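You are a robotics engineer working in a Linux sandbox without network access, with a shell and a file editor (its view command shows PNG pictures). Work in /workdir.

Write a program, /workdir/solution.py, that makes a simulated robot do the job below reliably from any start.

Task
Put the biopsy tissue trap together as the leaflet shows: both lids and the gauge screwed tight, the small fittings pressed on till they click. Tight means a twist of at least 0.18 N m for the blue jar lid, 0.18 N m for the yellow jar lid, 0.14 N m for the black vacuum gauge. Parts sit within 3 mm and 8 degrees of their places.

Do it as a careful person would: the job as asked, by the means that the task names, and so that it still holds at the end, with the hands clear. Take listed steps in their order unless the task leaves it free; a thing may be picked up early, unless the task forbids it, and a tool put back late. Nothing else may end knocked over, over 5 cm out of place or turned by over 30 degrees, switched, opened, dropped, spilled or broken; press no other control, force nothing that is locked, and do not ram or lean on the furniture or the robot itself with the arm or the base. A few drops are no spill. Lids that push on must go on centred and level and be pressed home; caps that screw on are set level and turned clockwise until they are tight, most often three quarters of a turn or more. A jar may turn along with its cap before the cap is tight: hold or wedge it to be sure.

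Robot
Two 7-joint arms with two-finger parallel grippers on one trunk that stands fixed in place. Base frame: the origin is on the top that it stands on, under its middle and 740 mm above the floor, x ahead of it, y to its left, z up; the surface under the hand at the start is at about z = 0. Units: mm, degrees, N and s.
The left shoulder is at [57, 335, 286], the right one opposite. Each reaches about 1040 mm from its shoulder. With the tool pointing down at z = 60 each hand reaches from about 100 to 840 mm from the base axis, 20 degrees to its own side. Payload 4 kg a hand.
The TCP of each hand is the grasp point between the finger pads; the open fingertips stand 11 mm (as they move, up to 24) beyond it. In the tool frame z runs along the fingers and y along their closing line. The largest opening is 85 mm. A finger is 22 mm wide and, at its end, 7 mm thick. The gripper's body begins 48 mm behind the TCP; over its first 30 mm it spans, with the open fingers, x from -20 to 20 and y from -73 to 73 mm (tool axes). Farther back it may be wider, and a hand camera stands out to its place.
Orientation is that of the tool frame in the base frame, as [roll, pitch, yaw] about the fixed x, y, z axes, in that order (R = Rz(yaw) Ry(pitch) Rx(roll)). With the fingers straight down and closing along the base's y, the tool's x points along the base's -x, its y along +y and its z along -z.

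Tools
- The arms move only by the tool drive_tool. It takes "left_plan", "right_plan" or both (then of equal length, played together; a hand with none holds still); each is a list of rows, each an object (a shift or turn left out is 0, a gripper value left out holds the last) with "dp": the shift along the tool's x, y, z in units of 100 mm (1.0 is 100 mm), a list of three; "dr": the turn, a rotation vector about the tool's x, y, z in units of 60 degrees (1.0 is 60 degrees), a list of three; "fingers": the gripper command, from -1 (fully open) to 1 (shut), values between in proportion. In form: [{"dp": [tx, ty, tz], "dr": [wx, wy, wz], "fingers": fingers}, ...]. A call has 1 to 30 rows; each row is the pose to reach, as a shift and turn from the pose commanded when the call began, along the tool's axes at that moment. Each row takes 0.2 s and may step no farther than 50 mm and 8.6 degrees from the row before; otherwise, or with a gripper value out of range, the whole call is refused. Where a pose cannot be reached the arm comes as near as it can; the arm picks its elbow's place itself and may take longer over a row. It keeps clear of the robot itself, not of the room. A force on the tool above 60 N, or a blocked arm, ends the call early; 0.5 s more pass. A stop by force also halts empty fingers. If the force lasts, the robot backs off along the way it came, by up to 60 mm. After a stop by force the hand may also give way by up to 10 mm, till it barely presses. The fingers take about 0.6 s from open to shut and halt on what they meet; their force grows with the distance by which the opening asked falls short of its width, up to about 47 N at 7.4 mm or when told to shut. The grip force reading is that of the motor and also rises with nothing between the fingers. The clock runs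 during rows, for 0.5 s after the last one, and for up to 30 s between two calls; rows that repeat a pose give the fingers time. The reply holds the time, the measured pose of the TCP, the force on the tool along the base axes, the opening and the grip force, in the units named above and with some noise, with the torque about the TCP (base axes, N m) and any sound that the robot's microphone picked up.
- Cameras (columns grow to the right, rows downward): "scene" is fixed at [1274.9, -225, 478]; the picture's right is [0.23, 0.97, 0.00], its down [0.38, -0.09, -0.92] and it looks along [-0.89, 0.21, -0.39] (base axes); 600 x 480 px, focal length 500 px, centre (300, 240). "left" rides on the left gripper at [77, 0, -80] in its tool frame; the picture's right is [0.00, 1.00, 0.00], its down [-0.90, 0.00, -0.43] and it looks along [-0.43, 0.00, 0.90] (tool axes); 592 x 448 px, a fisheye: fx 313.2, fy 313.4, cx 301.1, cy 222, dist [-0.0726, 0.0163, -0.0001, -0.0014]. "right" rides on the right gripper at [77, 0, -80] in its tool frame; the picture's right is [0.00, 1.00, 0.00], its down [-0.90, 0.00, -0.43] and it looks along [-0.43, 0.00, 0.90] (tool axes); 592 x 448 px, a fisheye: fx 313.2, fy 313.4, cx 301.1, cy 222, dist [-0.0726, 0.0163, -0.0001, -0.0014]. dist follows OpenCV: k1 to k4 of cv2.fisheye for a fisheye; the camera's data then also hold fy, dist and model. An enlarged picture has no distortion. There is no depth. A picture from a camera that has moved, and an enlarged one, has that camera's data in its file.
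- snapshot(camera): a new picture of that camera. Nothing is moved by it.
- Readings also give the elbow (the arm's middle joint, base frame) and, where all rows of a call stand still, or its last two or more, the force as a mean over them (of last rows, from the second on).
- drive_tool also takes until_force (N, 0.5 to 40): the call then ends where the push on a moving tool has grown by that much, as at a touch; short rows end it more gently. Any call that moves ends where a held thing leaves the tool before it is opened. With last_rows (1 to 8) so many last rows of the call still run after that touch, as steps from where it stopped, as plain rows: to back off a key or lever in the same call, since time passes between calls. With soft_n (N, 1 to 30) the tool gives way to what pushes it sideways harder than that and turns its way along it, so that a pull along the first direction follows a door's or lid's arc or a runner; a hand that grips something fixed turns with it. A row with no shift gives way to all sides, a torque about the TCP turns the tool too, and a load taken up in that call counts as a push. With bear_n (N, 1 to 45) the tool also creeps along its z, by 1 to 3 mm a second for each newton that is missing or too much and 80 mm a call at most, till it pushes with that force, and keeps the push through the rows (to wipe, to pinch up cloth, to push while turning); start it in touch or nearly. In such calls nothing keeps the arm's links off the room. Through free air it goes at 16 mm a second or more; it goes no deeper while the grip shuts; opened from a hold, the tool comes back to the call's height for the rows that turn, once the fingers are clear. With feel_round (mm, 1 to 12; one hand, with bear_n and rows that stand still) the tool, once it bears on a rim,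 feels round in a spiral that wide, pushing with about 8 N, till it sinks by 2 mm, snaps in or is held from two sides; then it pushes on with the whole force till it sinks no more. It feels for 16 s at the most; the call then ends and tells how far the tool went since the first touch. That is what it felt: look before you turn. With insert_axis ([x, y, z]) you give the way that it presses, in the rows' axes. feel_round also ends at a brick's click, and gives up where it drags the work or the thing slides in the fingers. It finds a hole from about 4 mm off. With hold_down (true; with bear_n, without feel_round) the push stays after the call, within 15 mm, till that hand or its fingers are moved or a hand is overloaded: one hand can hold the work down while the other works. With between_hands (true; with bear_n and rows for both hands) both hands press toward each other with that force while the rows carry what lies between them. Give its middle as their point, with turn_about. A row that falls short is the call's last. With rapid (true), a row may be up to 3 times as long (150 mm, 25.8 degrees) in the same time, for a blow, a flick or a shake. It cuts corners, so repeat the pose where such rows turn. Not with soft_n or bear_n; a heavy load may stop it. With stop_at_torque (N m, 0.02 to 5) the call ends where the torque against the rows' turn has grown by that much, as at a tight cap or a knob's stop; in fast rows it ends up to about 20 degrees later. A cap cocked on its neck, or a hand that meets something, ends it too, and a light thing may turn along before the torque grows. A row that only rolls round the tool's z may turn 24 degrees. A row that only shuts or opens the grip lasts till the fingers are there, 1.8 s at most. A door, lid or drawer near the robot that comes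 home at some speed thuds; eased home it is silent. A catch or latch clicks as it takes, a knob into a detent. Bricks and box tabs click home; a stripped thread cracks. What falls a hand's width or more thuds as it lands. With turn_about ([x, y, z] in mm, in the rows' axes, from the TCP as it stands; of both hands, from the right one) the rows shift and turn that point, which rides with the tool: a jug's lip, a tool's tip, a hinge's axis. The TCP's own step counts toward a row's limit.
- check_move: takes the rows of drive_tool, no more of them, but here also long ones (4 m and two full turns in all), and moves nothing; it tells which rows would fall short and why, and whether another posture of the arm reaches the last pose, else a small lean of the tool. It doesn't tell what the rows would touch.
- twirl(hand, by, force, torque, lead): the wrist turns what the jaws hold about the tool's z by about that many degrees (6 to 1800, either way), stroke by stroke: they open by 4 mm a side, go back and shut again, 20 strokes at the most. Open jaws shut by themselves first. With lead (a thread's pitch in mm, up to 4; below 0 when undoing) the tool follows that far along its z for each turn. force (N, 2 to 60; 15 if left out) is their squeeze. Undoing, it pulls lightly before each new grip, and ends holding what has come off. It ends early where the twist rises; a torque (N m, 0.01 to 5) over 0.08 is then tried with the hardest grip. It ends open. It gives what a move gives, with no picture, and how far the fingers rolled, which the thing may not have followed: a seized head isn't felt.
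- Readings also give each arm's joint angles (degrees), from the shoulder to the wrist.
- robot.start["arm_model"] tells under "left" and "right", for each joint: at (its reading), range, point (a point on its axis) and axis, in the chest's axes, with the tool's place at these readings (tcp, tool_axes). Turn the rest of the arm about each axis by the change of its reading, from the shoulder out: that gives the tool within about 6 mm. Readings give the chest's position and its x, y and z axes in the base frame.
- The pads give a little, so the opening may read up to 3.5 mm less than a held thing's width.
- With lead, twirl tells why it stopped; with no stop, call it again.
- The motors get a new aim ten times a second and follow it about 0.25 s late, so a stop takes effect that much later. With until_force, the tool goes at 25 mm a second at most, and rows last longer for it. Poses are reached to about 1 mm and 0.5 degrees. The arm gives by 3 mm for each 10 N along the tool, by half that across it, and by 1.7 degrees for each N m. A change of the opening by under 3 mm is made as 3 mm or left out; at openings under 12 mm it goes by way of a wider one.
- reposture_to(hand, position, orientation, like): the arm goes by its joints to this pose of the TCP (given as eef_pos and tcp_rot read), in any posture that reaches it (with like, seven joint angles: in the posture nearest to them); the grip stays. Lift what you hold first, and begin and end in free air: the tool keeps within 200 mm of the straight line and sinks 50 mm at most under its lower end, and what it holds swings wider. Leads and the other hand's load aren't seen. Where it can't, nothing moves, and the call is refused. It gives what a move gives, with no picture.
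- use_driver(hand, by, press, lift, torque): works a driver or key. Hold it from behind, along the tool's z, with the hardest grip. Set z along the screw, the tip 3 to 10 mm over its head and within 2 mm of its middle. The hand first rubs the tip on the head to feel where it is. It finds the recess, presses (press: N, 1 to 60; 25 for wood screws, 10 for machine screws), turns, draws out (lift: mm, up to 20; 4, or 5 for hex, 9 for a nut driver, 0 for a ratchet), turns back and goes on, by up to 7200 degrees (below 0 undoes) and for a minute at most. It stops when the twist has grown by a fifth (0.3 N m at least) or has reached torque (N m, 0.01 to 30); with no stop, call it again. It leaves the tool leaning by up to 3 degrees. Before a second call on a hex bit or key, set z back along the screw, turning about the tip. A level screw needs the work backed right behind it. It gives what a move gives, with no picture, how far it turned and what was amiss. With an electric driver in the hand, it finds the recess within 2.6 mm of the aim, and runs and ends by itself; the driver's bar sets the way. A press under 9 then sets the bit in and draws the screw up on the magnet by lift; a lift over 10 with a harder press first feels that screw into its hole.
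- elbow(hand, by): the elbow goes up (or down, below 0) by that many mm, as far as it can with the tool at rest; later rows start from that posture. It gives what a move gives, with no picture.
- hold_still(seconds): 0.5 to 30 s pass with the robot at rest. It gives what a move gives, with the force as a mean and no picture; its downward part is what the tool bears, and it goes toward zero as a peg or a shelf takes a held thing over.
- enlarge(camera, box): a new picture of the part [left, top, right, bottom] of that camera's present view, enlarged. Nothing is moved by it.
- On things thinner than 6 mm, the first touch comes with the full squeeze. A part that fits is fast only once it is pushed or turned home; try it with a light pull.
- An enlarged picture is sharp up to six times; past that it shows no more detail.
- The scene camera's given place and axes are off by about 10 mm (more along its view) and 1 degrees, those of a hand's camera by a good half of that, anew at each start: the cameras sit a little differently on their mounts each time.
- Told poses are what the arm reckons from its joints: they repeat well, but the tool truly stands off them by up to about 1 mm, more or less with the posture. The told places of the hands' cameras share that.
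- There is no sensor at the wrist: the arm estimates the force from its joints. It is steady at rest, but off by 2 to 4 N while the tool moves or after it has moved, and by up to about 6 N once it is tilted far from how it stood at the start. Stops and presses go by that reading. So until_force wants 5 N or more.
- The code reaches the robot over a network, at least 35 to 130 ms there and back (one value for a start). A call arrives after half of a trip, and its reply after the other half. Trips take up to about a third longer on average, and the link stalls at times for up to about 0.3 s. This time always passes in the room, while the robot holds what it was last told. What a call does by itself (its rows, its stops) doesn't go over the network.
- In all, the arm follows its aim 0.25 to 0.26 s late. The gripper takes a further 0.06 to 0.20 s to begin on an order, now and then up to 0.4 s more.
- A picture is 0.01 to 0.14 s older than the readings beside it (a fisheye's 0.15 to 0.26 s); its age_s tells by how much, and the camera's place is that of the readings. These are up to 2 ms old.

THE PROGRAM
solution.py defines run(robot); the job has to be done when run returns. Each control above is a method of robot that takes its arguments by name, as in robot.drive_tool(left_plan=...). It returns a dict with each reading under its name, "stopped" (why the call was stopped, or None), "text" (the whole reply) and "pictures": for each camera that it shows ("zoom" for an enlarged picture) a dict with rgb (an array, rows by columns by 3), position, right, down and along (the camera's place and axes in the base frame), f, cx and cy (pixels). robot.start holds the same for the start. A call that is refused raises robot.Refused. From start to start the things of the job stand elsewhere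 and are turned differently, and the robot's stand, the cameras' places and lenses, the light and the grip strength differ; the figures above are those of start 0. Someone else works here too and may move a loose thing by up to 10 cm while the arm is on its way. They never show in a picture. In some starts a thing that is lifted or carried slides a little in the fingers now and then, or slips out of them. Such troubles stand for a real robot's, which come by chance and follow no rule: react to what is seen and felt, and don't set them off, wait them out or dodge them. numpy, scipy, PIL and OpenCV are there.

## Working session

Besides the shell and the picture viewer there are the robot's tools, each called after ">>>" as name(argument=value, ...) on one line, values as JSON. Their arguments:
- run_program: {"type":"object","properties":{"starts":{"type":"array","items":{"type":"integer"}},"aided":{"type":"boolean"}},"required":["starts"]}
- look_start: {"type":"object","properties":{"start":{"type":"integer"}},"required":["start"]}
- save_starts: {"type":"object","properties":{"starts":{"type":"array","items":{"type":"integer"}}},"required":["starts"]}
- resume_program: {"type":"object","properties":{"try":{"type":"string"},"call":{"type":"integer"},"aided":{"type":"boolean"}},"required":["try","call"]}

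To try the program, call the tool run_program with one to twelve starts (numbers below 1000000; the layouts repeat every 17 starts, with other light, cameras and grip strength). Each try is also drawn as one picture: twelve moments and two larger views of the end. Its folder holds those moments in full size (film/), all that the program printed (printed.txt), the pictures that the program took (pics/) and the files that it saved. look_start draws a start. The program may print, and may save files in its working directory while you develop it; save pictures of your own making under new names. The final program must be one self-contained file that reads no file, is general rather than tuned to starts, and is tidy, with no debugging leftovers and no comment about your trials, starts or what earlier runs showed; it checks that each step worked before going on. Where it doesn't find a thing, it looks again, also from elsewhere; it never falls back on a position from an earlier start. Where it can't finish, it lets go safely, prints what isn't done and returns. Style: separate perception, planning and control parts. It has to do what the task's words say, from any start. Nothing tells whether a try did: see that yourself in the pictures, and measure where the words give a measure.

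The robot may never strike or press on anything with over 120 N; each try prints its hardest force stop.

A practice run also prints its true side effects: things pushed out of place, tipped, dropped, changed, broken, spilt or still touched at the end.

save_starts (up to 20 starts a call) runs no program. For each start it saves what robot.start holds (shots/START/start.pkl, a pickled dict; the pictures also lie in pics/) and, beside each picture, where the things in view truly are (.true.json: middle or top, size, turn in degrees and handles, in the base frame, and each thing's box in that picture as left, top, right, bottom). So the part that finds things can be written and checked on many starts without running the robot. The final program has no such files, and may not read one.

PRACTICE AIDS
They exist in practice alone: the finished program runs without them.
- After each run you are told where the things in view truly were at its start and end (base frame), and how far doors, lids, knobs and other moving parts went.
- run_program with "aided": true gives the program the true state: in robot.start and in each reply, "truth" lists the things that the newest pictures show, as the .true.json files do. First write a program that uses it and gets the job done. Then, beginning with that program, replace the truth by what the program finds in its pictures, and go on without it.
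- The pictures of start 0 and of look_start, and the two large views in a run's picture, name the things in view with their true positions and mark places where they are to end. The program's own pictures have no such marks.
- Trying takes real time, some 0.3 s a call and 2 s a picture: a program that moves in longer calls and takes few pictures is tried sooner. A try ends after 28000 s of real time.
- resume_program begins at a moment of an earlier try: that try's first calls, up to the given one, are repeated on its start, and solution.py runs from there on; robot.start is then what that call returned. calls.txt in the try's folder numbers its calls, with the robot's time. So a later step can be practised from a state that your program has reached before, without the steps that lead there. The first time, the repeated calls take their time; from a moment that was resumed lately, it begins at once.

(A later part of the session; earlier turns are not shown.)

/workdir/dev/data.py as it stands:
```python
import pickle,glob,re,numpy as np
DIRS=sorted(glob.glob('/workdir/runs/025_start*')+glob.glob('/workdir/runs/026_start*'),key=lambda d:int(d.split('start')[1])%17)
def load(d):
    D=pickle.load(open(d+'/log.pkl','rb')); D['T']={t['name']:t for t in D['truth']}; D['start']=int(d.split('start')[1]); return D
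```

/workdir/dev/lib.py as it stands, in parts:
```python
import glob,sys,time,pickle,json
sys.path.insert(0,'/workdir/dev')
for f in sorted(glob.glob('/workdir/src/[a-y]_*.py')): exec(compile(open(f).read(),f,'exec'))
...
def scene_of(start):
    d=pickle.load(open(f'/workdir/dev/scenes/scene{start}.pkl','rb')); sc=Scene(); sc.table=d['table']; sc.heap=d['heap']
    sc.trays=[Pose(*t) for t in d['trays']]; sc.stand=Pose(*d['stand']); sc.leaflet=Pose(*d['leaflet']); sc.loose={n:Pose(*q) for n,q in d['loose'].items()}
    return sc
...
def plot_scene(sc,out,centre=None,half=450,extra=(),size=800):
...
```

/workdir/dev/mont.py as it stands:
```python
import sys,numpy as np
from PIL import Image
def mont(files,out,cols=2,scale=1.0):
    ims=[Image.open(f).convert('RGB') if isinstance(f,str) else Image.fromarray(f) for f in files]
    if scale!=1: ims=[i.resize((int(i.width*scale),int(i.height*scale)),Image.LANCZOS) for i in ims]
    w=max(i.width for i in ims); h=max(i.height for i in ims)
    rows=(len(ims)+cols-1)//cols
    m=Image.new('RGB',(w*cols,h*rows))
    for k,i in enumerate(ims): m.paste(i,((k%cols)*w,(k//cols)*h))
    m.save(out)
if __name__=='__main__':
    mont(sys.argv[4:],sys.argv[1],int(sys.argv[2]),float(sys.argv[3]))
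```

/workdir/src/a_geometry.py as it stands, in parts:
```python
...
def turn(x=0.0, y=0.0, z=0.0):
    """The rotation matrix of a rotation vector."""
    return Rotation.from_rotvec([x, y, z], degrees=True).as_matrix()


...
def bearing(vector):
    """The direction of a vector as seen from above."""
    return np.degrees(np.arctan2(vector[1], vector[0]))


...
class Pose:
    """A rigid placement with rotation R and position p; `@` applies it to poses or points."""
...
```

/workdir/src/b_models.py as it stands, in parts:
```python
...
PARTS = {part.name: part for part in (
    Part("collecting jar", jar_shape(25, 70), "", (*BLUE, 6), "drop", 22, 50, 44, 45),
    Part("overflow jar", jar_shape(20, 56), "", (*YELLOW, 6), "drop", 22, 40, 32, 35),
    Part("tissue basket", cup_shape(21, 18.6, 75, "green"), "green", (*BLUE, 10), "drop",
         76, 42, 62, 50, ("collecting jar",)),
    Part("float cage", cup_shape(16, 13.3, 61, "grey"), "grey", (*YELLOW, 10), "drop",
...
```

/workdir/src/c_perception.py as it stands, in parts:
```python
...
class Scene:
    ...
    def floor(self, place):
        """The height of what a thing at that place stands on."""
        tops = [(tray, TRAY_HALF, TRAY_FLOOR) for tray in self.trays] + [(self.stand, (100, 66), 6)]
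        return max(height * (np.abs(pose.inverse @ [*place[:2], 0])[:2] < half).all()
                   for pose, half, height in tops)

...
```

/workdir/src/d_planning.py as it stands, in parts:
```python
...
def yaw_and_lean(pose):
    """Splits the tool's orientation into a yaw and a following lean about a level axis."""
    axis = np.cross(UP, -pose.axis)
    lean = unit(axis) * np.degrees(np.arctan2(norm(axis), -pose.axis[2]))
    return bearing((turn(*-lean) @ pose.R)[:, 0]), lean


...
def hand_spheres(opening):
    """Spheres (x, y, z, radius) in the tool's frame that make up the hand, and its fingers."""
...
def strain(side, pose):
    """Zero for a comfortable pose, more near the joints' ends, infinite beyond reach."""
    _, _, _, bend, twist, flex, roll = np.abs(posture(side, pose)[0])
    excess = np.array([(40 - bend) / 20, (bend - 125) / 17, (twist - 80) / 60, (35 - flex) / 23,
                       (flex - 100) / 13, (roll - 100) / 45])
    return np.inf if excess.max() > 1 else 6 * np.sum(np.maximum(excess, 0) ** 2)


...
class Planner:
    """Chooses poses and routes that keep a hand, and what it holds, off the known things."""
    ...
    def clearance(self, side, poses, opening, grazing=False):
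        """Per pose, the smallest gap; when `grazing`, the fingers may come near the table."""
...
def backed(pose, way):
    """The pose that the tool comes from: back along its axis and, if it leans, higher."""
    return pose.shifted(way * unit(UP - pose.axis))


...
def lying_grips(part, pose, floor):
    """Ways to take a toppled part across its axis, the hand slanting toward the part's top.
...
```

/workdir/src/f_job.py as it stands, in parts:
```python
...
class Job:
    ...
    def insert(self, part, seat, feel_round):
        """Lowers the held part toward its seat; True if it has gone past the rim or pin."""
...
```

>>> run_program(starts=[0,2,20,26], aided=true)

```text
start 0: the program ran to its end; ended at 337 s after 162 calls; force stops 0; side effects: none; picture: runs/028_start0/film.png
truly, at the start (base frame, mm): trap stand middle [411.0, 15.0, 16.0], turned 124.0 degrees; collecting jar middle [578.0, -256.0, 39.0], turned 135.0 degrees; overflow jar middle [508.0, -185.0, 32.0], turned 135.0 degrees; green tissue basket middle [641.0, -194.0, 42.0], turned 135.0 degrees; white float cage middle [610.0, -71.0, 35.0], turned 42.0 degrees; orange float middle [231.0, 81.0, 18.0], turned 135.0 degrees; grey link pipe middle [275.0, 244.0, 24.0], turned -164.0 degrees; blue jar lid middle [706.0, -129.0, 20.0], turned 135.0 degrees; yellow jar lid middle [540.0, 121.0, 16.0], turned -150.0 degrees; purple check valve middle [220.0, 293.0, 13.0], turned -176.0 degrees; white air filter middle [171.0, 131.0, 22.0], turned 45.0 degrees; silver hose barb middle [318.0, 191.0, 20.0], turned 135.0 degrees; black vacuum gauge middle [269.0, 141.0, 17.0], turned 135.0 degrees; red regulator knob middle [221.0, 170.0, 13.0], turned 42.0 degrees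; brass silencer middle [135.0, 78.0, 9.0], turned 25.0 degrees; trap leaflet middle [257.0, -212.0, 133.0], turned 139.0 degrees
truly, at the end (base frame, mm): trap stand middle [411.0, 15.0, 16.0], turned 124.0 degrees; collecting jar middle [410.0, -37.0, 41.0], turned -69.0 degrees; overflow jar middle [368.0, -125.0, 28.0], turned -125.0 degrees; green tissue basket middle [641.0, -194.0, 42.0], turned 135.0 degrees; white float cage middle [610.0, -71.0, 35.0], turned 42.0 degrees; orange float middle [231.0, 81.0, 18.0], turned 135.0 degrees; grey link pipe middle [275.0, 244.0, 24.0], turned -164.0 degrees; blue jar lid middle [706.0, -129.0, 20.0], turned 135.0 degrees; yellow jar lid middle [540.0, 121.0, 16.0], turned -150.0 degrees; purple check valve middle [220.0, 293.0, 13.0], turned -176.0 degrees; white air filter middle [171.0, 131.0, 22.0], turned 45.0 degrees; silver hose barb middle [318.0, 191.0, 20.0], turned 135.0 degrees; black vacuum gauge middle [269.0, 141.0, 17.0], turned 135.0 degrees; red regulator knob middle [221.0, 170.0, 13.0], turned 42.0 degrees; brass silencer middle [135.0, 78.0, 9.0], turned 25.0 degrees; trap leaflet middle [257.0, -212.0, 133.0], turned 139.0 degrees
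Trying again: the collecting jar slipped out of the fingers.
   at call 80
[89 192] read_part collecting jar [ 540.6 -187.2   84.5] [ 549.7 -203.1    4.1] err [ 0.7 -1.1  0.1] tilt 0.0/0
Trying again: the stand is not in its place.
   at call 125
Trying again: the stand is not in its place.
   at call 130
Trying again: the stand is not in its place.
   at call 135
Trying again: the stand is not in its place.
   at call 140
Trying again: the stand is not in its place.
   at call 145
Trying again: the stand is not in its place.
   at call 150
Trying again: the stand is not in its place.
   at call 155
[162 337] END undone ['overflow jar', 'tissue basket', 'float cage', 'float', 'blue lid', 'yellow lid', 'check valve', 'air filter', 'link pipe', 'vacuum gauge', 'hose barb', 'regulator knob', 'silencer'] real 479

start 2: the program ran to its end; ended at 298 s after 141 calls; force stops 0; side effects: none; picture: runs/028_start2/film.png
truly, at the start (base frame, mm): trap stand middle [436.0, 35.0, 16.0], turned -55.0 degrees; collecting jar middle [168.0, -154.0, 39.0], turned 45.0 degrees; overflow jar middle [239.0, -83.0, 32.0], turned 45.0 degrees; green tissue basket middle [231.0, -216.0, 42.0], turned 45.0 degrees; white float cage middle [341.0, -53.0, 31.0], turned 147.0 degrees; orange float middle [505.0, 194.0, 18.0], turned 45.0 degrees; grey link pipe middle [793.0, 120.0, 20.0], turned -113.0 degrees; blue jar lid middle [296.0, -281.0, 20.0], turned 45.0 degrees; yellow jar lid middle [575.0, -73.0, 16.0], turned 123.0 degrees; purple check valve middle [617.0, 266.0, 13.0], turned -93.0 degrees; white air filter middle [560.0, 340.0, 19.0], turned 168.0 degrees; silver hose barb middle [615.0, 106.0, 20.0], turned 45.0 degrees; black vacuum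 gauge middle [566.0, 156.0, 17.0], turned 45.0 degrees; red regulator knob middle [519.0, 291.0, 9.0], turned -138.0 degrees; brass silencer middle [589.0, 235.0, 13.0], turned 136.0 degrees; trap leaflet middle [287.0, 241.0, 133.0], turned 45.0 degrees
truly, at the end (base frame, mm): trap stand middle [436.0, 35.0, 16.0], turned -55.0 degrees; collecting jar middle [436.0, 86.0, 41.0], turned -11.0 degrees; overflow jar middle [296.0, 44.0, 28.0], turned -96.0 degrees; green tissue basket middle [231.0, -216.0, 42.0], turned 45.0 degrees; white float cage middle [341.0, -53.0, 31.0], turned 147.0 degrees; orange float middle [505.0, 194.0, 18.0], turned 45.0 degrees; grey link pipe middle [793.0, 120.0, 20.0], turned -113.0 degrees; blue jar lid middle [296.0, -281.0, 20.0], turned 45.0 degrees; yellow jar lid middle [575.0, -73.0, 16.0], turned 123.0 degrees; purple check valve middle [617.0, 266.0, 13.0], turned -93.0 degrees; white air filter middle [560.0, 340.0, 19.0], turned 168.0 degrees; silver hose barb middle [615.0, 106.0, 20.0], turned 45.0 degrees; black vacuum gauge middle [566.0, 156.0, 17.0], turned 45.0 degrees; red regulator knob middle [519.0, 291.0, 9.0], turned -138.0 degrees; brass silencer middle [589.0, 235.0, 13.0], turned 136.0 degrees; trap leaflet middle [287.0, 241.0, 133.0], turned 45.0 degrees
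Trying again: the stand is not in its place.
   at call 104
Trying again: the stand is not in its place.
   at call 109
Trying again: the stand is not in its place.
   at call 114
Trying again: the stand is not in its place.
   at call 119
Trying again: the stand is not in its place.
   at call 124
Trying again: the stand is not in its place.
   at call 129
Trying again: the stand is not in its place.
   at call 134
[141 298] END undone ['overflow jar', 'tissue basket', 'float cage', 'float', 'blue lid', 'yellow lid', 'check valve', 'air filter', 'link pipe', 'vacuum gauge', 'hose barb', 'regulator knob', 'silencer'] real 449

start 20: the program ran to its end; ended at 501 s after 313 calls; force stops 0; side effects: none; picture: runs/028_start20/film.png
truly, at the start (base frame, mm): trap stand middle [488.0, 53.0, 16.0], turned -131.0 degrees; collecting jar middle [578.0, -256.0, 39.0], turned 135.0 degrees; overflow jar middle [508.0, -185.0, 32.0], turned 135.0 degrees; green tissue basket middle [641.0, -194.0, 42.0], turned 135.0 degrees; white float cage middle [571.0, -95.0, 35.0], turned 9.0 degrees; orange float middle [231.0, 81.0, 18.0], turned 135.0 degrees; grey link pipe middle [338.0, 292.0, 23.0], turned 30.0 degrees; blue jar lid middle [706.0, -129.0, 20.0], turned 135.0 degrees; yellow jar lid middle [629.0, -25.0, 20.0], turned -19.0 degrees; purple check valve middle [315.0, 364.0, 9.0], turned 41.0 degrees; white air filter middle [268.0, 303.0, 22.0], turned -83.0 degrees; silver hose barb middle [318.0, 191.0, 20.0], turned 135.0 degrees; black vacuum gauge middle [269.0, 141.0, 17.0], turned 135.0 degrees; red regulator knob middle [160.0, 73.0, 9.0], turned -20.0 degrees; brass silencer middle [225.0, 187.0, 13.0], turned 57.0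 degrees; trap leaflet middle [250.0, -187.0, 133.0], turned 134.0 degrees
truly, at the end (base frame, mm): trap stand middle [488.0, 53.0, 16.0], turned -131.0 degrees; collecting jar middle [539.0, 65.0, 41.0], turned 85.0 degrees; overflow jar middle [484.0, 2.0, 34.0], turned 133.0 degrees; green tissue basket middle [539.0, 64.0, 48.0], turned 84.0 degrees; white float cage middle [484.0, 3.0, 41.0], turned -134.0 degrees; orange float middle [231.0, 81.0, 18.0], turned 135.0 degrees; grey link pipe middle [338.0, 292.0, 23.0], turned 30.0 degrees; blue jar lid middle [706.0, -129.0, 20.0], turned 135.0 degrees; yellow jar lid middle [629.0, -25.0, 20.0], turned -19.0 degrees; purple check valve middle [315.0, 364.0, 9.0], turned 41.0 degrees; white air filter middle [268.0, 303.0, 22.0], turned -83.0 degrees; silver hose barb middle [318.0, 191.0, 20.0], turned 135.0 degrees; black vacuum gauge middle [269.0, 141.0, 17.0], turned 135.0 degrees; red regulator knob middle [160.0, 73.0, 9.0], turned -20.0 degrees; brass silencer middle [225.0, 187.0, 13.0], turned 57.0 degrees; trap leaflet middle [250.0, -187.0, 133.0], turned 134.0 degrees
Trying again: the float cage sits askew.
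   at call 171
Trying again: the float cage sits askew.
   at call 193
Trying again: the float cage sits askew.
   at call 223
Trying again: the float cage sits askew.
   at call 245
Trying again: the float cage sits askew.
   at call 267
Trying again: the float cage sits askew.
   at call 289
Trying again: the float cage sits askew.
   at call 311
[313 501] END undone ['float cage', 'float', 'blue lid', 'yellow lid', 'check valve', 'air filter', 'link pipe', 'vacuum gauge', 'hose barb', 'regulator knob', 'silencer'] real 640

start 26: the program ran to its end; ended at 909 s after 682 calls; force stops 0; side effects: none; picture: runs/028_start26/film.png
truly, at the start (base frame, mm): trap stand middle [436.0, 17.0, 16.0], turned 72.0 degrees; collecting jar middle [578.0, -256.0, 39.0], turned 135.0 degrees; overflow jar middle [508.0, -185.0, 32.0], turned 135.0 degrees; green tissue basket middle [641.0, -194.0, 42.0], turned 135.0 degrees; white float cage middle [534.0, -136.0, 35.0], turned -39.0 degrees; orange float middle [231.0, 81.0, 18.0], turned 135.0 degrees; grey link pipe middle [287.0, 259.0, 24.0], turned 85.0 degrees; blue jar lid middle [706.0, -129.0, 20.0], turned 135.0 degrees; yellow jar lid middle [622.0, -37.0, 20.0], turned 169.0 degrees; purple check valve middle [224.0, 211.0, 13.0], turned 4.0 degrees; white air filter middle [61.0, 154.0, 18.0], turned 43.0 degrees; silver hose barb middle [318.0, 191.0, 20.0], turned 135.0 degrees; black vacuum gauge middle [269.0, 141.0, 17.0], turned 135.0 degrees; red regulator knob middle [264.0, 337.0, 13.0], turned -137.0 degrees; brass silencer middle [191.0, 160.0, 13.0], turned -148.0 degrees; trap leaflet middle [270.0, -195.0, 133.0], turned 137.0 degrees
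truly, at the end (base frame, mm): trap stand middle [436.0, 17.0, 16.0], turned 72.0 degrees; collecting jar middle [395.0, -14.0, 41.0], turned -153.0 degrees; overflow jar middle [421.0, 66.0, 34.0], turned -151.0 degrees; green tissue basket middle [396.0, -14.0, 48.0], turned -153.0 degrees; white float cage middle [421.0, 65.0, 41.0], turned 29.0 degrees; orange float middle [422.0, 65.0, 28.0], turned -149.0 degrees; grey link pipe middle [287.0, 259.0, 24.0], turned 85.0 degrees; blue jar lid middle [706.0, -129.0, 20.0], turned 135.0 degrees; yellow jar lid middle [622.0, -37.0, 20.0], turned 169.0 degrees; purple check valve middle [224.0, 209.0, 13.0], turned -85.0 degrees; white air filter middle [61.0, 154.0, 18.0], turned 43.0 degrees; silver hose barb middle [318.0, 191.0, 20.0], turned 135.0 degrees; black vacuum gauge middle [269.0, 141.0, 17.0], turned 135.0 degrees; red regulator knob middle [264.0, 337.0, 13.0], turned -137.0 degrees; brass silencer middle [189.0, 161.0, 13.0], turned 147.0 degrees; trap leaflet middle [270.0, -195.0, 133.0], turned 137.0 degrees
Trying again: the float cage sits askew.
   at call 163
Trying again: the float sits askew.
   at call 218
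Trying again: the float is not in its place.
   at call 226
[235 401] read_part float [421.   63.5  13.6] None 
[276 443] read_part float None None 
[318 492] read_part float None None 
Trying again: the float was not found.
   at call 318
[326 504] read_part float [421.   63.5  13.6] None 
[368 548] read_part float None None 
[409 595] read_part float None None 
Trying again: the float was not found.
   at call 409
[417 607] read_part float [421.   63.5  13.6] None 
[459 652] read_part float None None 
[500 698] read_part float None None 
Trying again: the float was not found.
   at call 500
[508 710] read_part float [421.   63.5  13.6] None 
[550 754] read_part float None None 
[591 801] read_part float None None 
Trying again: the float was not found.
   at call 591
[599 813] read_part float [421.   63.5  13.6] None 
[640 856] read_part float None None 
[681 903] read_part float None None 
Trying again: the float was not found.
   at call 681
[682 909] END undone ['float', 'blue lid', 'yellow lid', 'check valve', 'air filter', 'link pipe', 'vacuum gauge', 'hose barb', 'regulator knob', 'silencer'] real 1079
```

```bash
cd /workdir; ls runs/028_start0 | head -40; grep -v "^\[[0-9 ]*\]     " runs/028_start0/log.txt | cut -c1-190 | head -60
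```

```text
calls.txt
film
film.png
log.txt
o0071_look_collecting_jar.jpg
o0074_look_collecting_jar.jpg
o0091_look_collecting_jar.jpg
o0094_look_collecting_jar.jpg
o0102_held_collecting_jar.jpg
o0102_seat_collecting_jar.jpg
o0110_mounted_collecting_jar.jpg
o0112_look_overflow_jar.jpg
o0115_look_overflow_jar.jpg
o0123_held_overflow_jar.jpg
o0128_held_overflow_jar.jpg
o0133_held_overflow_jar.jpg
o0138_held_overflow_jar.jpg
o0143_held_overflow_jar.jpg
o0148_held_overflow_jar.jpg
o0153_held_overflow_jar.jpg
o0157_held_overflow_jar.jpg
pics
printed.txt
solution.py
state_00.pkl
state_01.pkl
[67 125] read_part tissue basket None [ 641.5 -194.7    4. ] err [ 0.5 -0.7 -0.5] tilt 0.0/0
[67 125] read_part blue lid None [ 706.8 -130.2    4. ] err [ 0.8 -1.2 -0.5] tilt 0.0/0
[67 125] read_part yellow lid None [541.2 120.5   0.2] err [ 1.2 -0.5 -0.3] tilt 0.0/0
[67 125] read_part check valve None [221.  276.   13.1] err [ 0.4 -0.5  0.1] tilt 90.0/90
[67 125] read_part float None [231.1  80.2   4.3] err [ 0.1 -0.8  0.3] tilt 0.0/0
[67 125] read_part silencer None [121.8  75.3  10.1] err [ 0.1  1.3 -0.4] tilt 96.1/96
[67 125] read_part regulator knob None [221.1 169.8   4.1] err [ 0.1 -0.2  0.1] tilt 0.0/0
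[67 125] read_part float cage None [610.3 -71.3   4. ] err [ 0.3 -0.3 -0.5] tilt 0.0/0
[67 125] read_part vacuum gauge None [269.7 141.7   4.1] err [0.7 0.7 0.1] tilt 0.0/0
[67 125] read_part link pipe None [275.9 243.6   4.1] err [ 1.  -0.3  0. ] tilt 0.3/0
[67 125] read_part air filter None [154.9 147.8  22.1] err [0.5 0.2 0.1] tilt 90.0/90
[67 125] read_part collecting jar None [ 578.8 -256.8    3.9] err [ 0.8 -0.8 -0.1] tilt 0.0/0
[67 125] read_part overflow jar None [ 508.6 -185.7    4. ] err [ 0.6 -0.7 -0. ] tilt 0.0/0
[67 125] read_part hose barb None [318.8 190.7   4.1] err [ 0.8 -0.3  0.1] tilt 0.0/0
[67 125] mount left [-1.5 -1.6 11.5] [-0.1  0.   0.1] [0.8 0.8 0.8]
[67 125] mount right [ 0.4 -3.8  1.4] [-0.7 -0.   0.6] [0.9 0.9 0.8]
[67 125] ===== collecting jar real 210
[71 169] check_part collecting jar True 0.59 moved [0.6 0.5 0.5] err [ 1.5 -0.3  0.4] tilt 0.0/0
[72 169] take collecting jar right yaw 0 lean 0 op 70 None
[74 172] check_part collecting jar True 0.52 moved [0.4 0.  0.5] err [ 1.8 -0.3  0.9] tilt 0.0/0
[77 177] centre 1 [0.48, 0.17, 0.29] rot [0.1 0.1 0.1]
[80 182] TROUBLE the collecting jar slipped out of the fingers
[89 192] read_part collecting jar [ 540.6 -187.2   84.5] [ 549.7 -203.1    4.1] err [ 0.7 -1.1  0.1] tilt 0.0/0
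[91 196] check_part collecting jar True 0.56 moved [0.4 0.2 0.4] err [ 1.1 -0.8  0.6] tilt 0.0/0
[92 196] take collecting jar right yaw -30 lean 0 op 70 None
[94 199] check_part collecting jar True 0.58 moved [ 0.2 -0.1  0.1] err [ 1.3 -0.9  0.7] tilt 0.0/0
[97 204] centre 1 [0.5, -0.18, 0.41] rot [-0.3  0.1 -0.1]
[102 213] held collecting jar 0.57 foot [-0.3 -0.  65.1] moved [ 0.   0.1 -0.4] rot [ 0.  -0.4 -0. ] err [1.  0.6 0.4] tilt 0.4/0
[102 213] check_stand True 0.91 [411.4  14.9   0. ] yaw 123.8 moved [0.  0.9 0. ]
[102 213] seat collecting jar [0. 0. 0.]
[104 216] centre 1 [0.13, -0.12, -0.22] rot [-0.1  0.1 -0.1]
[105 218] insert collecting jar True foot-seat [0.3 0.7 1. ] F [0.  1.3 6. ]
[110 224] check_stand True 0.62 [411.2  14.8  -0.4] yaw 123.7 moved [-0.2 -0.2 -0.4]
[110 224] mounted collecting jar 0.67 [-1.1 -0.1  0.6] err [ 0.3 -0.2  0.3] tilt 0.8/0
[110 224] ===== overflow jar real 305
[112 229] check_part overflow jar True 0.80 moved [0.8 0.5 0.4] err [ 1.4 -0.2  0.4] tilt 0.0/0
[113 229] take overflow jar right yaw 0 lean 0 op 60 None
[115 232] check_part overflow jar True 0.66 moved [-0.6  0.1  0.2] err [ 0.9 -0.1  0.6] tilt 0.0/0
[118 237] centre 1 [-0.05, 0.28, -0.18] rot [-0.  -0.   0.1]
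[123 245] held overflow jar 0.54 foot [-1.   0.2 54.1] moved [-1.   0.2 -0.1] rot [ 0.  -0.7  0. ] err [0.4 0.3 0.3] tilt 0.8/0
[123 245] check_stand False 0.23 [411.2  14.8  -0.4] yaw 123.7 moved [0. 0. 0.]
[125 250] check_stand True 0.55 [411.1  13.9  -0.4] yaw 123.7 moved [-0.1 -0.8 -0.1]
[125 250] TROUBLE the stand is not in its place
[128 257] held overflow jar 0.57 foot [-0.7  0.6 54.4] moved [0.3 0.4 0.3] rot [ 0.  -0.1  0. ] err [ 0.5  0.9 -0.1] tilt 0.1/1
[128 257] check_stand False 0.21 [411.1  13.9  -0.4] yaw 123.7 moved [0. 0. 0.]
[130 261] check_stand True 0.55 [411.1  14.1  -0.5] yaw 123.8 moved [ 0.   0.1 -0.1]
[130 261] TROUBLE the stand is not in its place
[133 268] held overflow jar 0.54 foot [-0.5  0.2 54.5] moved [ 0.2 -0.4  0.1] rot [ 0. -0.  0.] err [0.  0.8 0.6] tilt 0.1/1
[133 268] check_stand False 0.21 [411.1  14.1  -0.5] yaw 123.8 moved [0. 0. 0.]
[135 272] check_stand True 0.56 [411.1  13.9  -0.6] yaw 123.7 moved [-0.  -0.2 -0.1]
[135 272] TROUBLE the stand is not in its place
[138 280] held overflow jar 0.53 foot [-0.7  0.  54.3] moved [-0.2 -0.2 -0.2] rot [ 0.  -0.1  0. ] err [-0.1  0.2 -0. ] tilt 0.2/1
[138 280] check_stand False 0.22 [411.1  13.9  -0.6] yaw 123.7 moved [0. 0. 0.]
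[140 284] check_stand True 0.57 [410.9  14.   -0.6] yaw 123.7 moved [-0.2  0.1 -0.1]
[140 284] TROUBLE the stand is not in its place
[143 291] held overflow jar 0.54 foot [-0.7  0.3 54.3] moved [-0.   0.2 -0.1] rot [ 0.  -0.1  0. ] err [0.8 0.7 0. ] tilt 0.3/1
[143 291] check_stand False 0.21 [410.9  14.   -0.6] yaw 123.7 moved [0. 0. 0.]
[145 295] check_stand True 0.53 [411.1  14.2  -0.7] yaw 123.7 moved [ 0.2  0.2 -0.1]
[145 295] TROUBLE the stand is not in its place
[148 303] held overflow jar 0.55 foot [-0.5  0.2 54.3] moved [ 0.2 -0.   0. ] rot [-0.   0.1 -0. ] err [0.7 1.1 0.6] tilt 0.1/1
```

```bash
cd /workdir; grep -v "^\[[0-9 ]*\]     " runs/028_start26/log.txt | cut -c1-190 | sed -n '15,95p'
```

```text
[67 122] mount left [ 0.8 -0.4 -6.4] [ 0.6 -0.6 -0.2] [1.1 1.  1. ]
[67 122] mount right [ 4.4  0.2 -1.7] [-0.1  0.4  0.2] [1.  0.9 0.9]
[67 122] ===== collecting jar real 207
[71 166] check_part collecting jar True 0.58 moved [0.2 0.8 0.4] err [0.7 0.5 0.4] tilt 0.1/0
[72 166] take collecting jar right yaw 0 lean 0 op 70 None
[74 168] check_part collecting jar True 0.56 moved [-0.3 -0.1  0.1] err [0.4 0.4 0.5] tilt 0.1/0
[77 173] centre 1 [0.2, 0.38, 0.14] rot [ 0.   0.1 -0. ]
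[82 180] held collecting jar 0.58 foot [-0.2 -0.  64.9] moved [-0.3 -0.  -0.1] rot [-0.  -0.4  0. ] err [0.  0.1 1. ] tilt 0.3/0
[82 180] check_stand True 0.87 [436.  17.   0.] yaw 72.1 moved [-0.5 -0.5  0. ]
[82 180] seat collecting jar [ 0.  0. -0.]
[84 184] centre 1 [0.1, -0.1, -0.22] rot [ 0.1  0.1 -0.1]
[85 186] insert collecting jar True foot-seat [0.2 0.1 1. ] F [-0.4  0.2  1.8]
[90 191] check_stand True 0.51 [436.4  17.2  -0.1] yaw 72.1 moved [ 0.4  0.2 -0.1]
[90 191] mounted collecting jar 0.67 [-0.9 -0.4  0.3] err [ 0.1 -0.1  0.3] tilt 0.6/0
[90 191] ===== overflow jar real 264
[92 195] check_part overflow jar True 0.80 moved [0.  0.2 0.5] err [-0.2 -0.1  0.5] tilt 0.0/0
[93 195] take overflow jar right yaw 40 lean 0 op 60 None
[95 198] check_part overflow jar True 0.63 moved [ 0.1 -0.2  0.1] err [-0.1 -0.2  0.7] tilt 0.0/0
[98 202] centre 1 [-0.01, -0.19, 0.24] rot [-0.2 -0.1 -0.1]
[103 209] held overflow jar 0.59 foot [-0.8 -0.1 54.7] moved [-0.2 -0.2 -0. ] rot [ 0.  -0.9  0. ] err [-0.2 -0.2  1.1] tilt 0.8/0
[103 209] check_stand True 0.59 [436.   16.4  -0. ] yaw 72.0 moved [-0.3 -0.8  0.1]
[103 209] seat overflow jar [-0.  0. -0.]
[107 214] centre 3 [0.11, 0.17, 0.14] rot [0.  0.  0.2]
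[108 216] insert overflow jar True foot-seat [0.3 0.5 1. ] F [-0.6 -0.9  3.2]
[113 221] check_stand True 0.37 [436.3  17.   -0.1] yaw 72.1 moved [ 0.3  0.6 -0.1]
[113 221] mounted overflow jar 0.76 [ 0.1 -0.5  1. ] err [0.  0.2 0.9] tilt 0.2/0
[113 221] ===== tissue basket real 298
[115 227] check_part tissue basket True 0.95 moved [-0.   0.2  1. ] err [-0.   0.6  0.5] tilt 0.0/0
[116 227] take tissue basket right yaw 0 lean 0 op 62 None
[118 230] check_part tissue basket True 0.88 moved [ 0.2 -0.4  0.2] err [0.2 0.2 0.7] tilt 0.1/0
[121 234] centre 1 [-0.15, 0.16, 0.02] rot [-0.2  0.  -0.1]
[126 241] held tissue basket 0.80 foot [-1.3 -0.3 84.4] moved [-1.4 -0.3  0.2] rot [ 0.2 -0.7  0. ] err [ 0.1 -0.2  0.6] tilt 0.4/0
[126 241] check_stand True 0.49 [436.3  17.1  -0.2] yaw 72.2 moved [-0.   0.1 -0.1]
[126 241] seat tissue basket [-0.1 -0.4  0. ]
[128 245] centre 1 [0.05, -0.15, 0.45] rot [ 0.3  0.1 -0.2]
[129 250] insert tissue basket True foot-seat [-0.  -0.4  4.3] F [-1.1 -0.4  3.6]
[134 254] check_stand True 0.70 [436.2  17.2  -0.7] yaw 72.1 moved [-0.1  0.1 -0.5]
[134 254] mounted tissue basket 0.89 [-0.4 -1.4  2. ] err [-0.2 -0.3  0.9] tilt 0.1/0
[134 254] ===== float cage real 338
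[136 259] check_part float cage True 0.96 moved [0.  0.3 0.7] err [ 0.1 -0.1  0.4] tilt 0.1/0
[137 259] take float cage right yaw 0 lean 0 op 52 None
[139 262] check_part float cage True 0.88 moved [0.7 0.2 0.7] err [0.7 0.1 1.1] tilt 0.1/0
[142 265] centre 1 [-0.37, 0.23, 0.88] rot [-0.1 -0.1 -0. ]
[147 274] held float cage 0.73 foot [-1.9  0.6 71.4] moved [-1.9  0.7  0.4] rot [-0.6 -0.7 -0. ] err [ 0.1 -0.2  0.7] tilt 0.9/1
[147 274] check_stand True 0.48 [436.3  16.6  -0.5] yaw 72.1 moved [ 0.2 -0.5  0.2]
[147 274] seat float cage [ 0.1 -0.2  0. ]
[157 285] centre 9 [-0.32, -0.08, -0.28] rot [-0.1 -0.   0. ]
[158 289] insert float cage True foot-seat [-0.1 -0.2  4.5] F [-0.7 -1.3  3.4]
[163 294] check_stand True 0.64 [436.5  16.8  -0.5] yaw 72.1 moved [ 0.2  0.2 -0.1]
[163 294] mounted float cage 0.93 [ 0.3 -0.2  2.6] err [0.2 0.4 1.6] tilt 0.4/0
[163 294] TROUBLE the float cage sits askew
[166 298] check_part float cage True 0.91 moved [-0.5  0.4  0.1] err [-0.3  0.7  1.7] tilt 0.3/0
[167 298] take float cage right yaw 120 lean 0 op 52 None
[169 302] check_part float cage True 0.70 moved [-0.5  0.  -0.3] err [-0.8  0.7  1.5] tilt 0.2/0
[172 305] centre 1 [0.25, -0.25, 0.37] rot [-0.1 -0.1  0.1]
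[177 311] held float cage 0.70 foot [-0.6 -0.5 74.6] moved [-0.4 -0.2  0.9] rot [-0.2 -0.4 -0. ] err [-0.2  0.2  1.7] tilt 0.2/1
[177 311] check_stand True 0.61 [436.1  16.9  -0.3] yaw 72.1 moved [-0.4  0.2  0.2]
[177 311] seat float cage [-0.   0.1 -0. ]
[183 319] centre 5 [-0.06, -0.2, -0.28] rot [-0.  -0.2  0. ]
[184 323] insert float cage True foot-seat [ 0.  -0.6  3.9] F [ 1.4 -0.9  0.4]
[189 327] check_stand True 0.66 [436.   16.8  -0.4] yaw 72.1 moved [-0.1 -0.1 -0. ]
[189 327] mounted float cage 0.94 [-0.2 -0.1  2.3] err [-0.6  0.1  1.4] tilt 0.5/0
[189 327] ===== float real 421
[191 332] check_part float True 0.97 moved [0.  0.2 0.2] err [-0.6 -0.3  0.4] tilt 0.0/0
[192 332] take float right yaw 40 lean 0 op 44 None
[194 335] check_part float True 0.97 moved [-0.7  0.8  0. ] err [-1.2  0.5  0.4] tilt 0.0/0
[197 339] centre 1 [0.23, 0.49, 0.09] rot [ 0.   0.  -0.1]
[202 347] held float 0.81 foot [-1.8 -0.5 41.4] moved [-1.3 -0.6  0. ] rot [ 0.3 -0.7  0. ] err [ 0.4 -0.9 -0.3] tilt 0.6/1
[202 347] check_stand True 0.74 [436.   16.8  -0.2] yaw 72.0 moved [ 0.  -0.   0.2]
[202 347] seat float [ 0.5  0.6 -0. ]
[212 358] centre 9 [-0.18, -0.27, 0.22] rot [-0.   0.4 -0.1]
[213 360] insert float True foot-seat [-0.2  0.4 40.4] F [-1.  -2.8  1.3]
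[218 364] check_stand True 0.68 [435.9  16.7  -0.5] yaw 72.1 moved [-0.1 -0.1 -0.3]
[218 364] mounted float 0.93 [-2.6 -1.2 -0.2] err [-0.7 -0.9 -0.8] tilt 4.7/0
[218 364] TROUBLE the float sits askew
[222 378] check_part float True 0.83 moved [0.3 0.4 0.3] err [-0.4 -0.5 -0.5] tilt 4.7/0
[223 378] take float right yaw 140 lean 0 op 44 None
[226 390] check_part float False 0.00 moved [0. 0. 0.] err [-0.4 -0.5 -0.5] tilt 4.7/0
[226 390] TROUBLE the float is not in its place
[235 401] read_part float [421.   63.5  13.6] None 
[276 443] read_part float None None 
```

```bash
cd /workdir; python3 dev/mont.py /tmp/m.png 3 0.8 runs/028_start0/o0123_held_overflow_jar.jpg runs/028_start0/o0110_mounted_collecting_jar.jpg runs/028_start26/o0126_seat_tissue_basket.jpg runs/028_start26/o0163_mounted_float_cage.jpg runs/028_start26/o0218_mounted_float.jpg runs/028_start26/o0202_seat_float.jpg; python3 -c "
from PIL import Image; print(Image.open('/workdir/runs/028_start0/o0123_held_overflow_jar.jpg').size)"; sed -n '/^\[74 /,/^\[81 /p' runs/028_start0/log.txt | cut -c1-220; sed -n '/^\[148 /,/^\[159 /p' runs/028_start26/log.txt | cut -c1-200
```

```text
(592, 592)
[74 172] check_part collecting jar True 0.52 moved [0.4 0.  0.5] err [ 1.8 -0.3  0.9] tilt 0.0/0
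[75 173]     r 2  [ 580.3 -256.5  110.7] F [0.1 0.5 0.7] Mz 0.27 op 69.9
[76 176]     r 9 {'until_force': 10} [ 580.2 -256.2   69.6] F [-0.2  0.5  0.3] Mz 0.1 op 69.9
[77 177]     r 2  [ 580.3 -256.1   70. ] F [-0.2  0.6  0.4] Mz 0.09 op 69.9
[77 177] centre 1 [0.48, 0.17, 0.29] rot [0.1 0.1 0.1]
[78 178]     r 2  [ 580.3 -256.1   70. ] F [0.1 0.7 0.3] Mz 0.13 op 48.3
[79 180]     r 4  [ 579.5 -256.    94.9] F [-0.7  0.6 -1.5] Mz 0.26 op 48.3
[80 182]     r 25  [ 540.5 -186.7  149.6] F [1.4 0.1 0.5] Mz 0.13 op 32.9 stopped in row 9 (right hand): the held thing left the tool; the commanded pose is now the measured one
[80 182] TROUBLE the collecting jar slipped out of the fingers
[81 184]     r 3  [ 540.4 -186.1  200.1] F [ 0.3 -0.3 -2.1] Mz 0.17 op 0.0
[148 276]     r 7  [421.8  66.4 146.8] F [-1.2 -0.3 -1. ] Mz 0.14 op 32.0
[149 277]     r 2  [421.1  67.4 136.2] F [-0.3 -0.8 -0.5] Mz -0.09 op 32.0
[150 278]     r 2  [420.6  66.6 139. ] F [ 0.7  0.3 -1.1] Mz -0.17 op 32.0
[151 279]     r 2  [421.4  66.9 135.7] F [ 0.6 -0.4  1.7] Mz -0.03 op 32.0
[152 280]     r 2  [421.1  66.9 139. ] F [ 0.1 -0.9  0.9] Mz 0.02 op 32.0
[153 281]     r 2  [420.5  66.8 135.6] F [ 1.3 -1.3  1.1] Mz 0.13 op 32.0
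[154 282]     r 2  [421.3  66.1 139.5] F [ 0.  -0.6 -0.7] Mz -0.15 op 32.0
[155 283]     r 2  [421.6  66.3 136.1] F [-0.2 -0.3  1.4] Mz -0.05 op 32.0
[156 284]     r 2  [421.5  66.2 139. ] F [-0.4 -1.3 -0.3] Mz -0.28 op 32.0
[157 285]     r 2  [420.8  66.6 135.7] F [ 0.1 -0.9  0.9] Mz 0.01 op 32.0
[157 285] centre 9 [-0.32, -0.08, -0.28] rot [-0.1 -0.   0. ]
[158 289]     r 17 {'until_force': 7} [421.   66.6  85.5] F [-0.7 -1.3  3.4] Mz 0.04 op 32.0
[158 289] insert float cage True foot-seat [-0.1 -0.2  4.5] F [-0.7 -1.3  3.4]
[159 290]     r 2  [421.   66.5  84.6] F [-0.9  0.3  2.4] Mz 0.07 op 51.5
```

View /tmp/m.png

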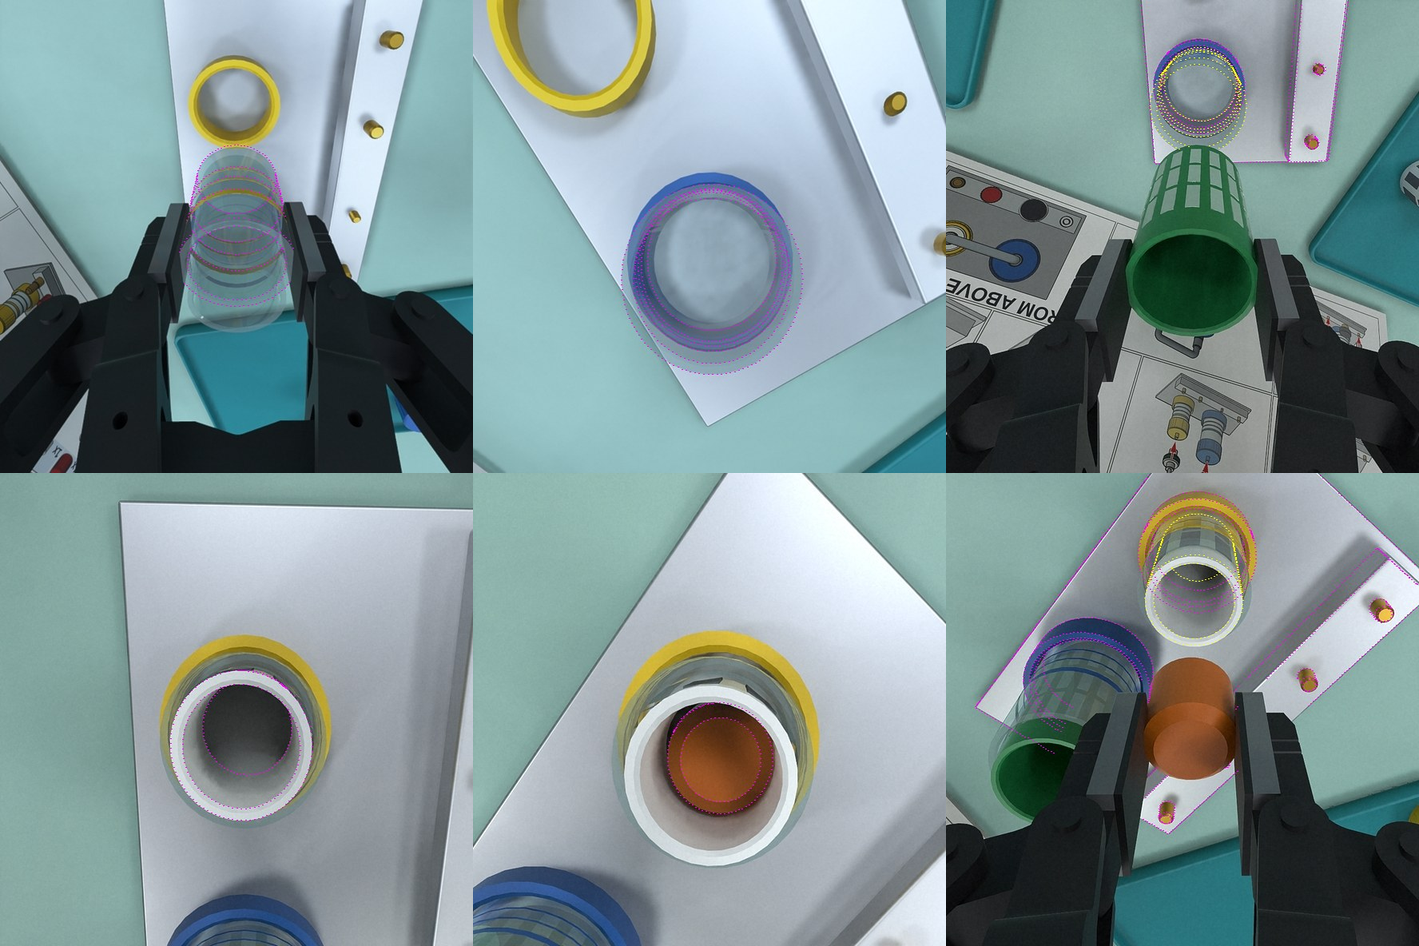

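```bash
cd /workdir; cat > /tmp/t7.py <<'E'
import sys; sys.path.insert(0,'/workdir/dev')
from lib import *
ims=[]
for st,name in ((28,'check valve'),(29,'silencer'),(23,'air filter')):
    sc=scene_of(st); part=PARTS[name]
    for n in list(PARTS)[:list(PARTS).index(name)]: del sc.loose[n]; sc.mounted[n]=Pose(turn(z=90),PARTS[n].seat)
    pose=sc.loose[name]; pl=Planner(sc,[name]); res=[]
    for tool,cost,then in lying_grips(part,pose,sc.floor(pose@part.core)):
        for s in (1,-1):
            if strain(s,tool)<np.inf:
                for op in (part.width+8,part.width+13): res.append((pl.clearance(s,[tool]+[backed(tool,w) for w in (12,28,50)],op,True).min(),s,op,cost,tool))
    res.sort(key=lambda r:-r[0]); print(st,name,pose@part.core,bearing(pose.axis),len(res))
    for r in res[:4]: y,l=yaw_and_lean(r[4]); print('  ',np.round(r[:4],1),round(y),l)
    b,f=hand_spheres(res[0][2]); a=np.vstack([b,f]); t=res[0][4]
    plot_scene(sc,f'/tmp/a{st}.png',pose.p,150,[np.c_[t@a[:,:3],a[:,3]]],500); ims.append(f'/tmp/a{st}.png')
mont(ims,'/tmp/m.png',3)
E
python3 /tmp/t7.py
```

```text
28 check valve [97.59 31.86  8.92] -64.94900859654608 122
   [-3.1 -1.  26.  37. ] 115 [-10.87  -5.08   0.  ]
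   [-3.1 -1.  31.  37. ] 115 [-10.87  -5.08   0.  ]
   [-7.6 -1.  26.  34.5] 115 [-10.87  -5.08   0.  ]
   [-7.6 -1.  31.  34.5] 115 [-10.87  -5.08   0.  ]
29 silencer [325.38 352.46   8.59] 141.5866058390654 48
   [-1.9  1.  26.  39. ] -38 [14.91 18.81 -0.  ]
   [-1.9 -1.  26.  39. ] -38 [14.91 18.81 -0.  ]
   [-1.9 -1.  26.  39. ] 142 [14.91 18.81 -0.  ]
   [-2.   1.  26.  36.5] -38 [14.91 18.81 -0.  ]
23 air filter [149.02 189.93  22.06] 148.26489310873373 216
   [22. -1. 44. 34.] 148 [12.62 20.41 -0.  ]
   [22. -1. 49. 34.] 148 [12.62 20.41 -0.  ]
   [22. -1. 44. 36.] 148 [12.62 20.41 -0.  ]
   [22. -1. 49. 36.] 148 [12.62 20.41 -0.  ]
```

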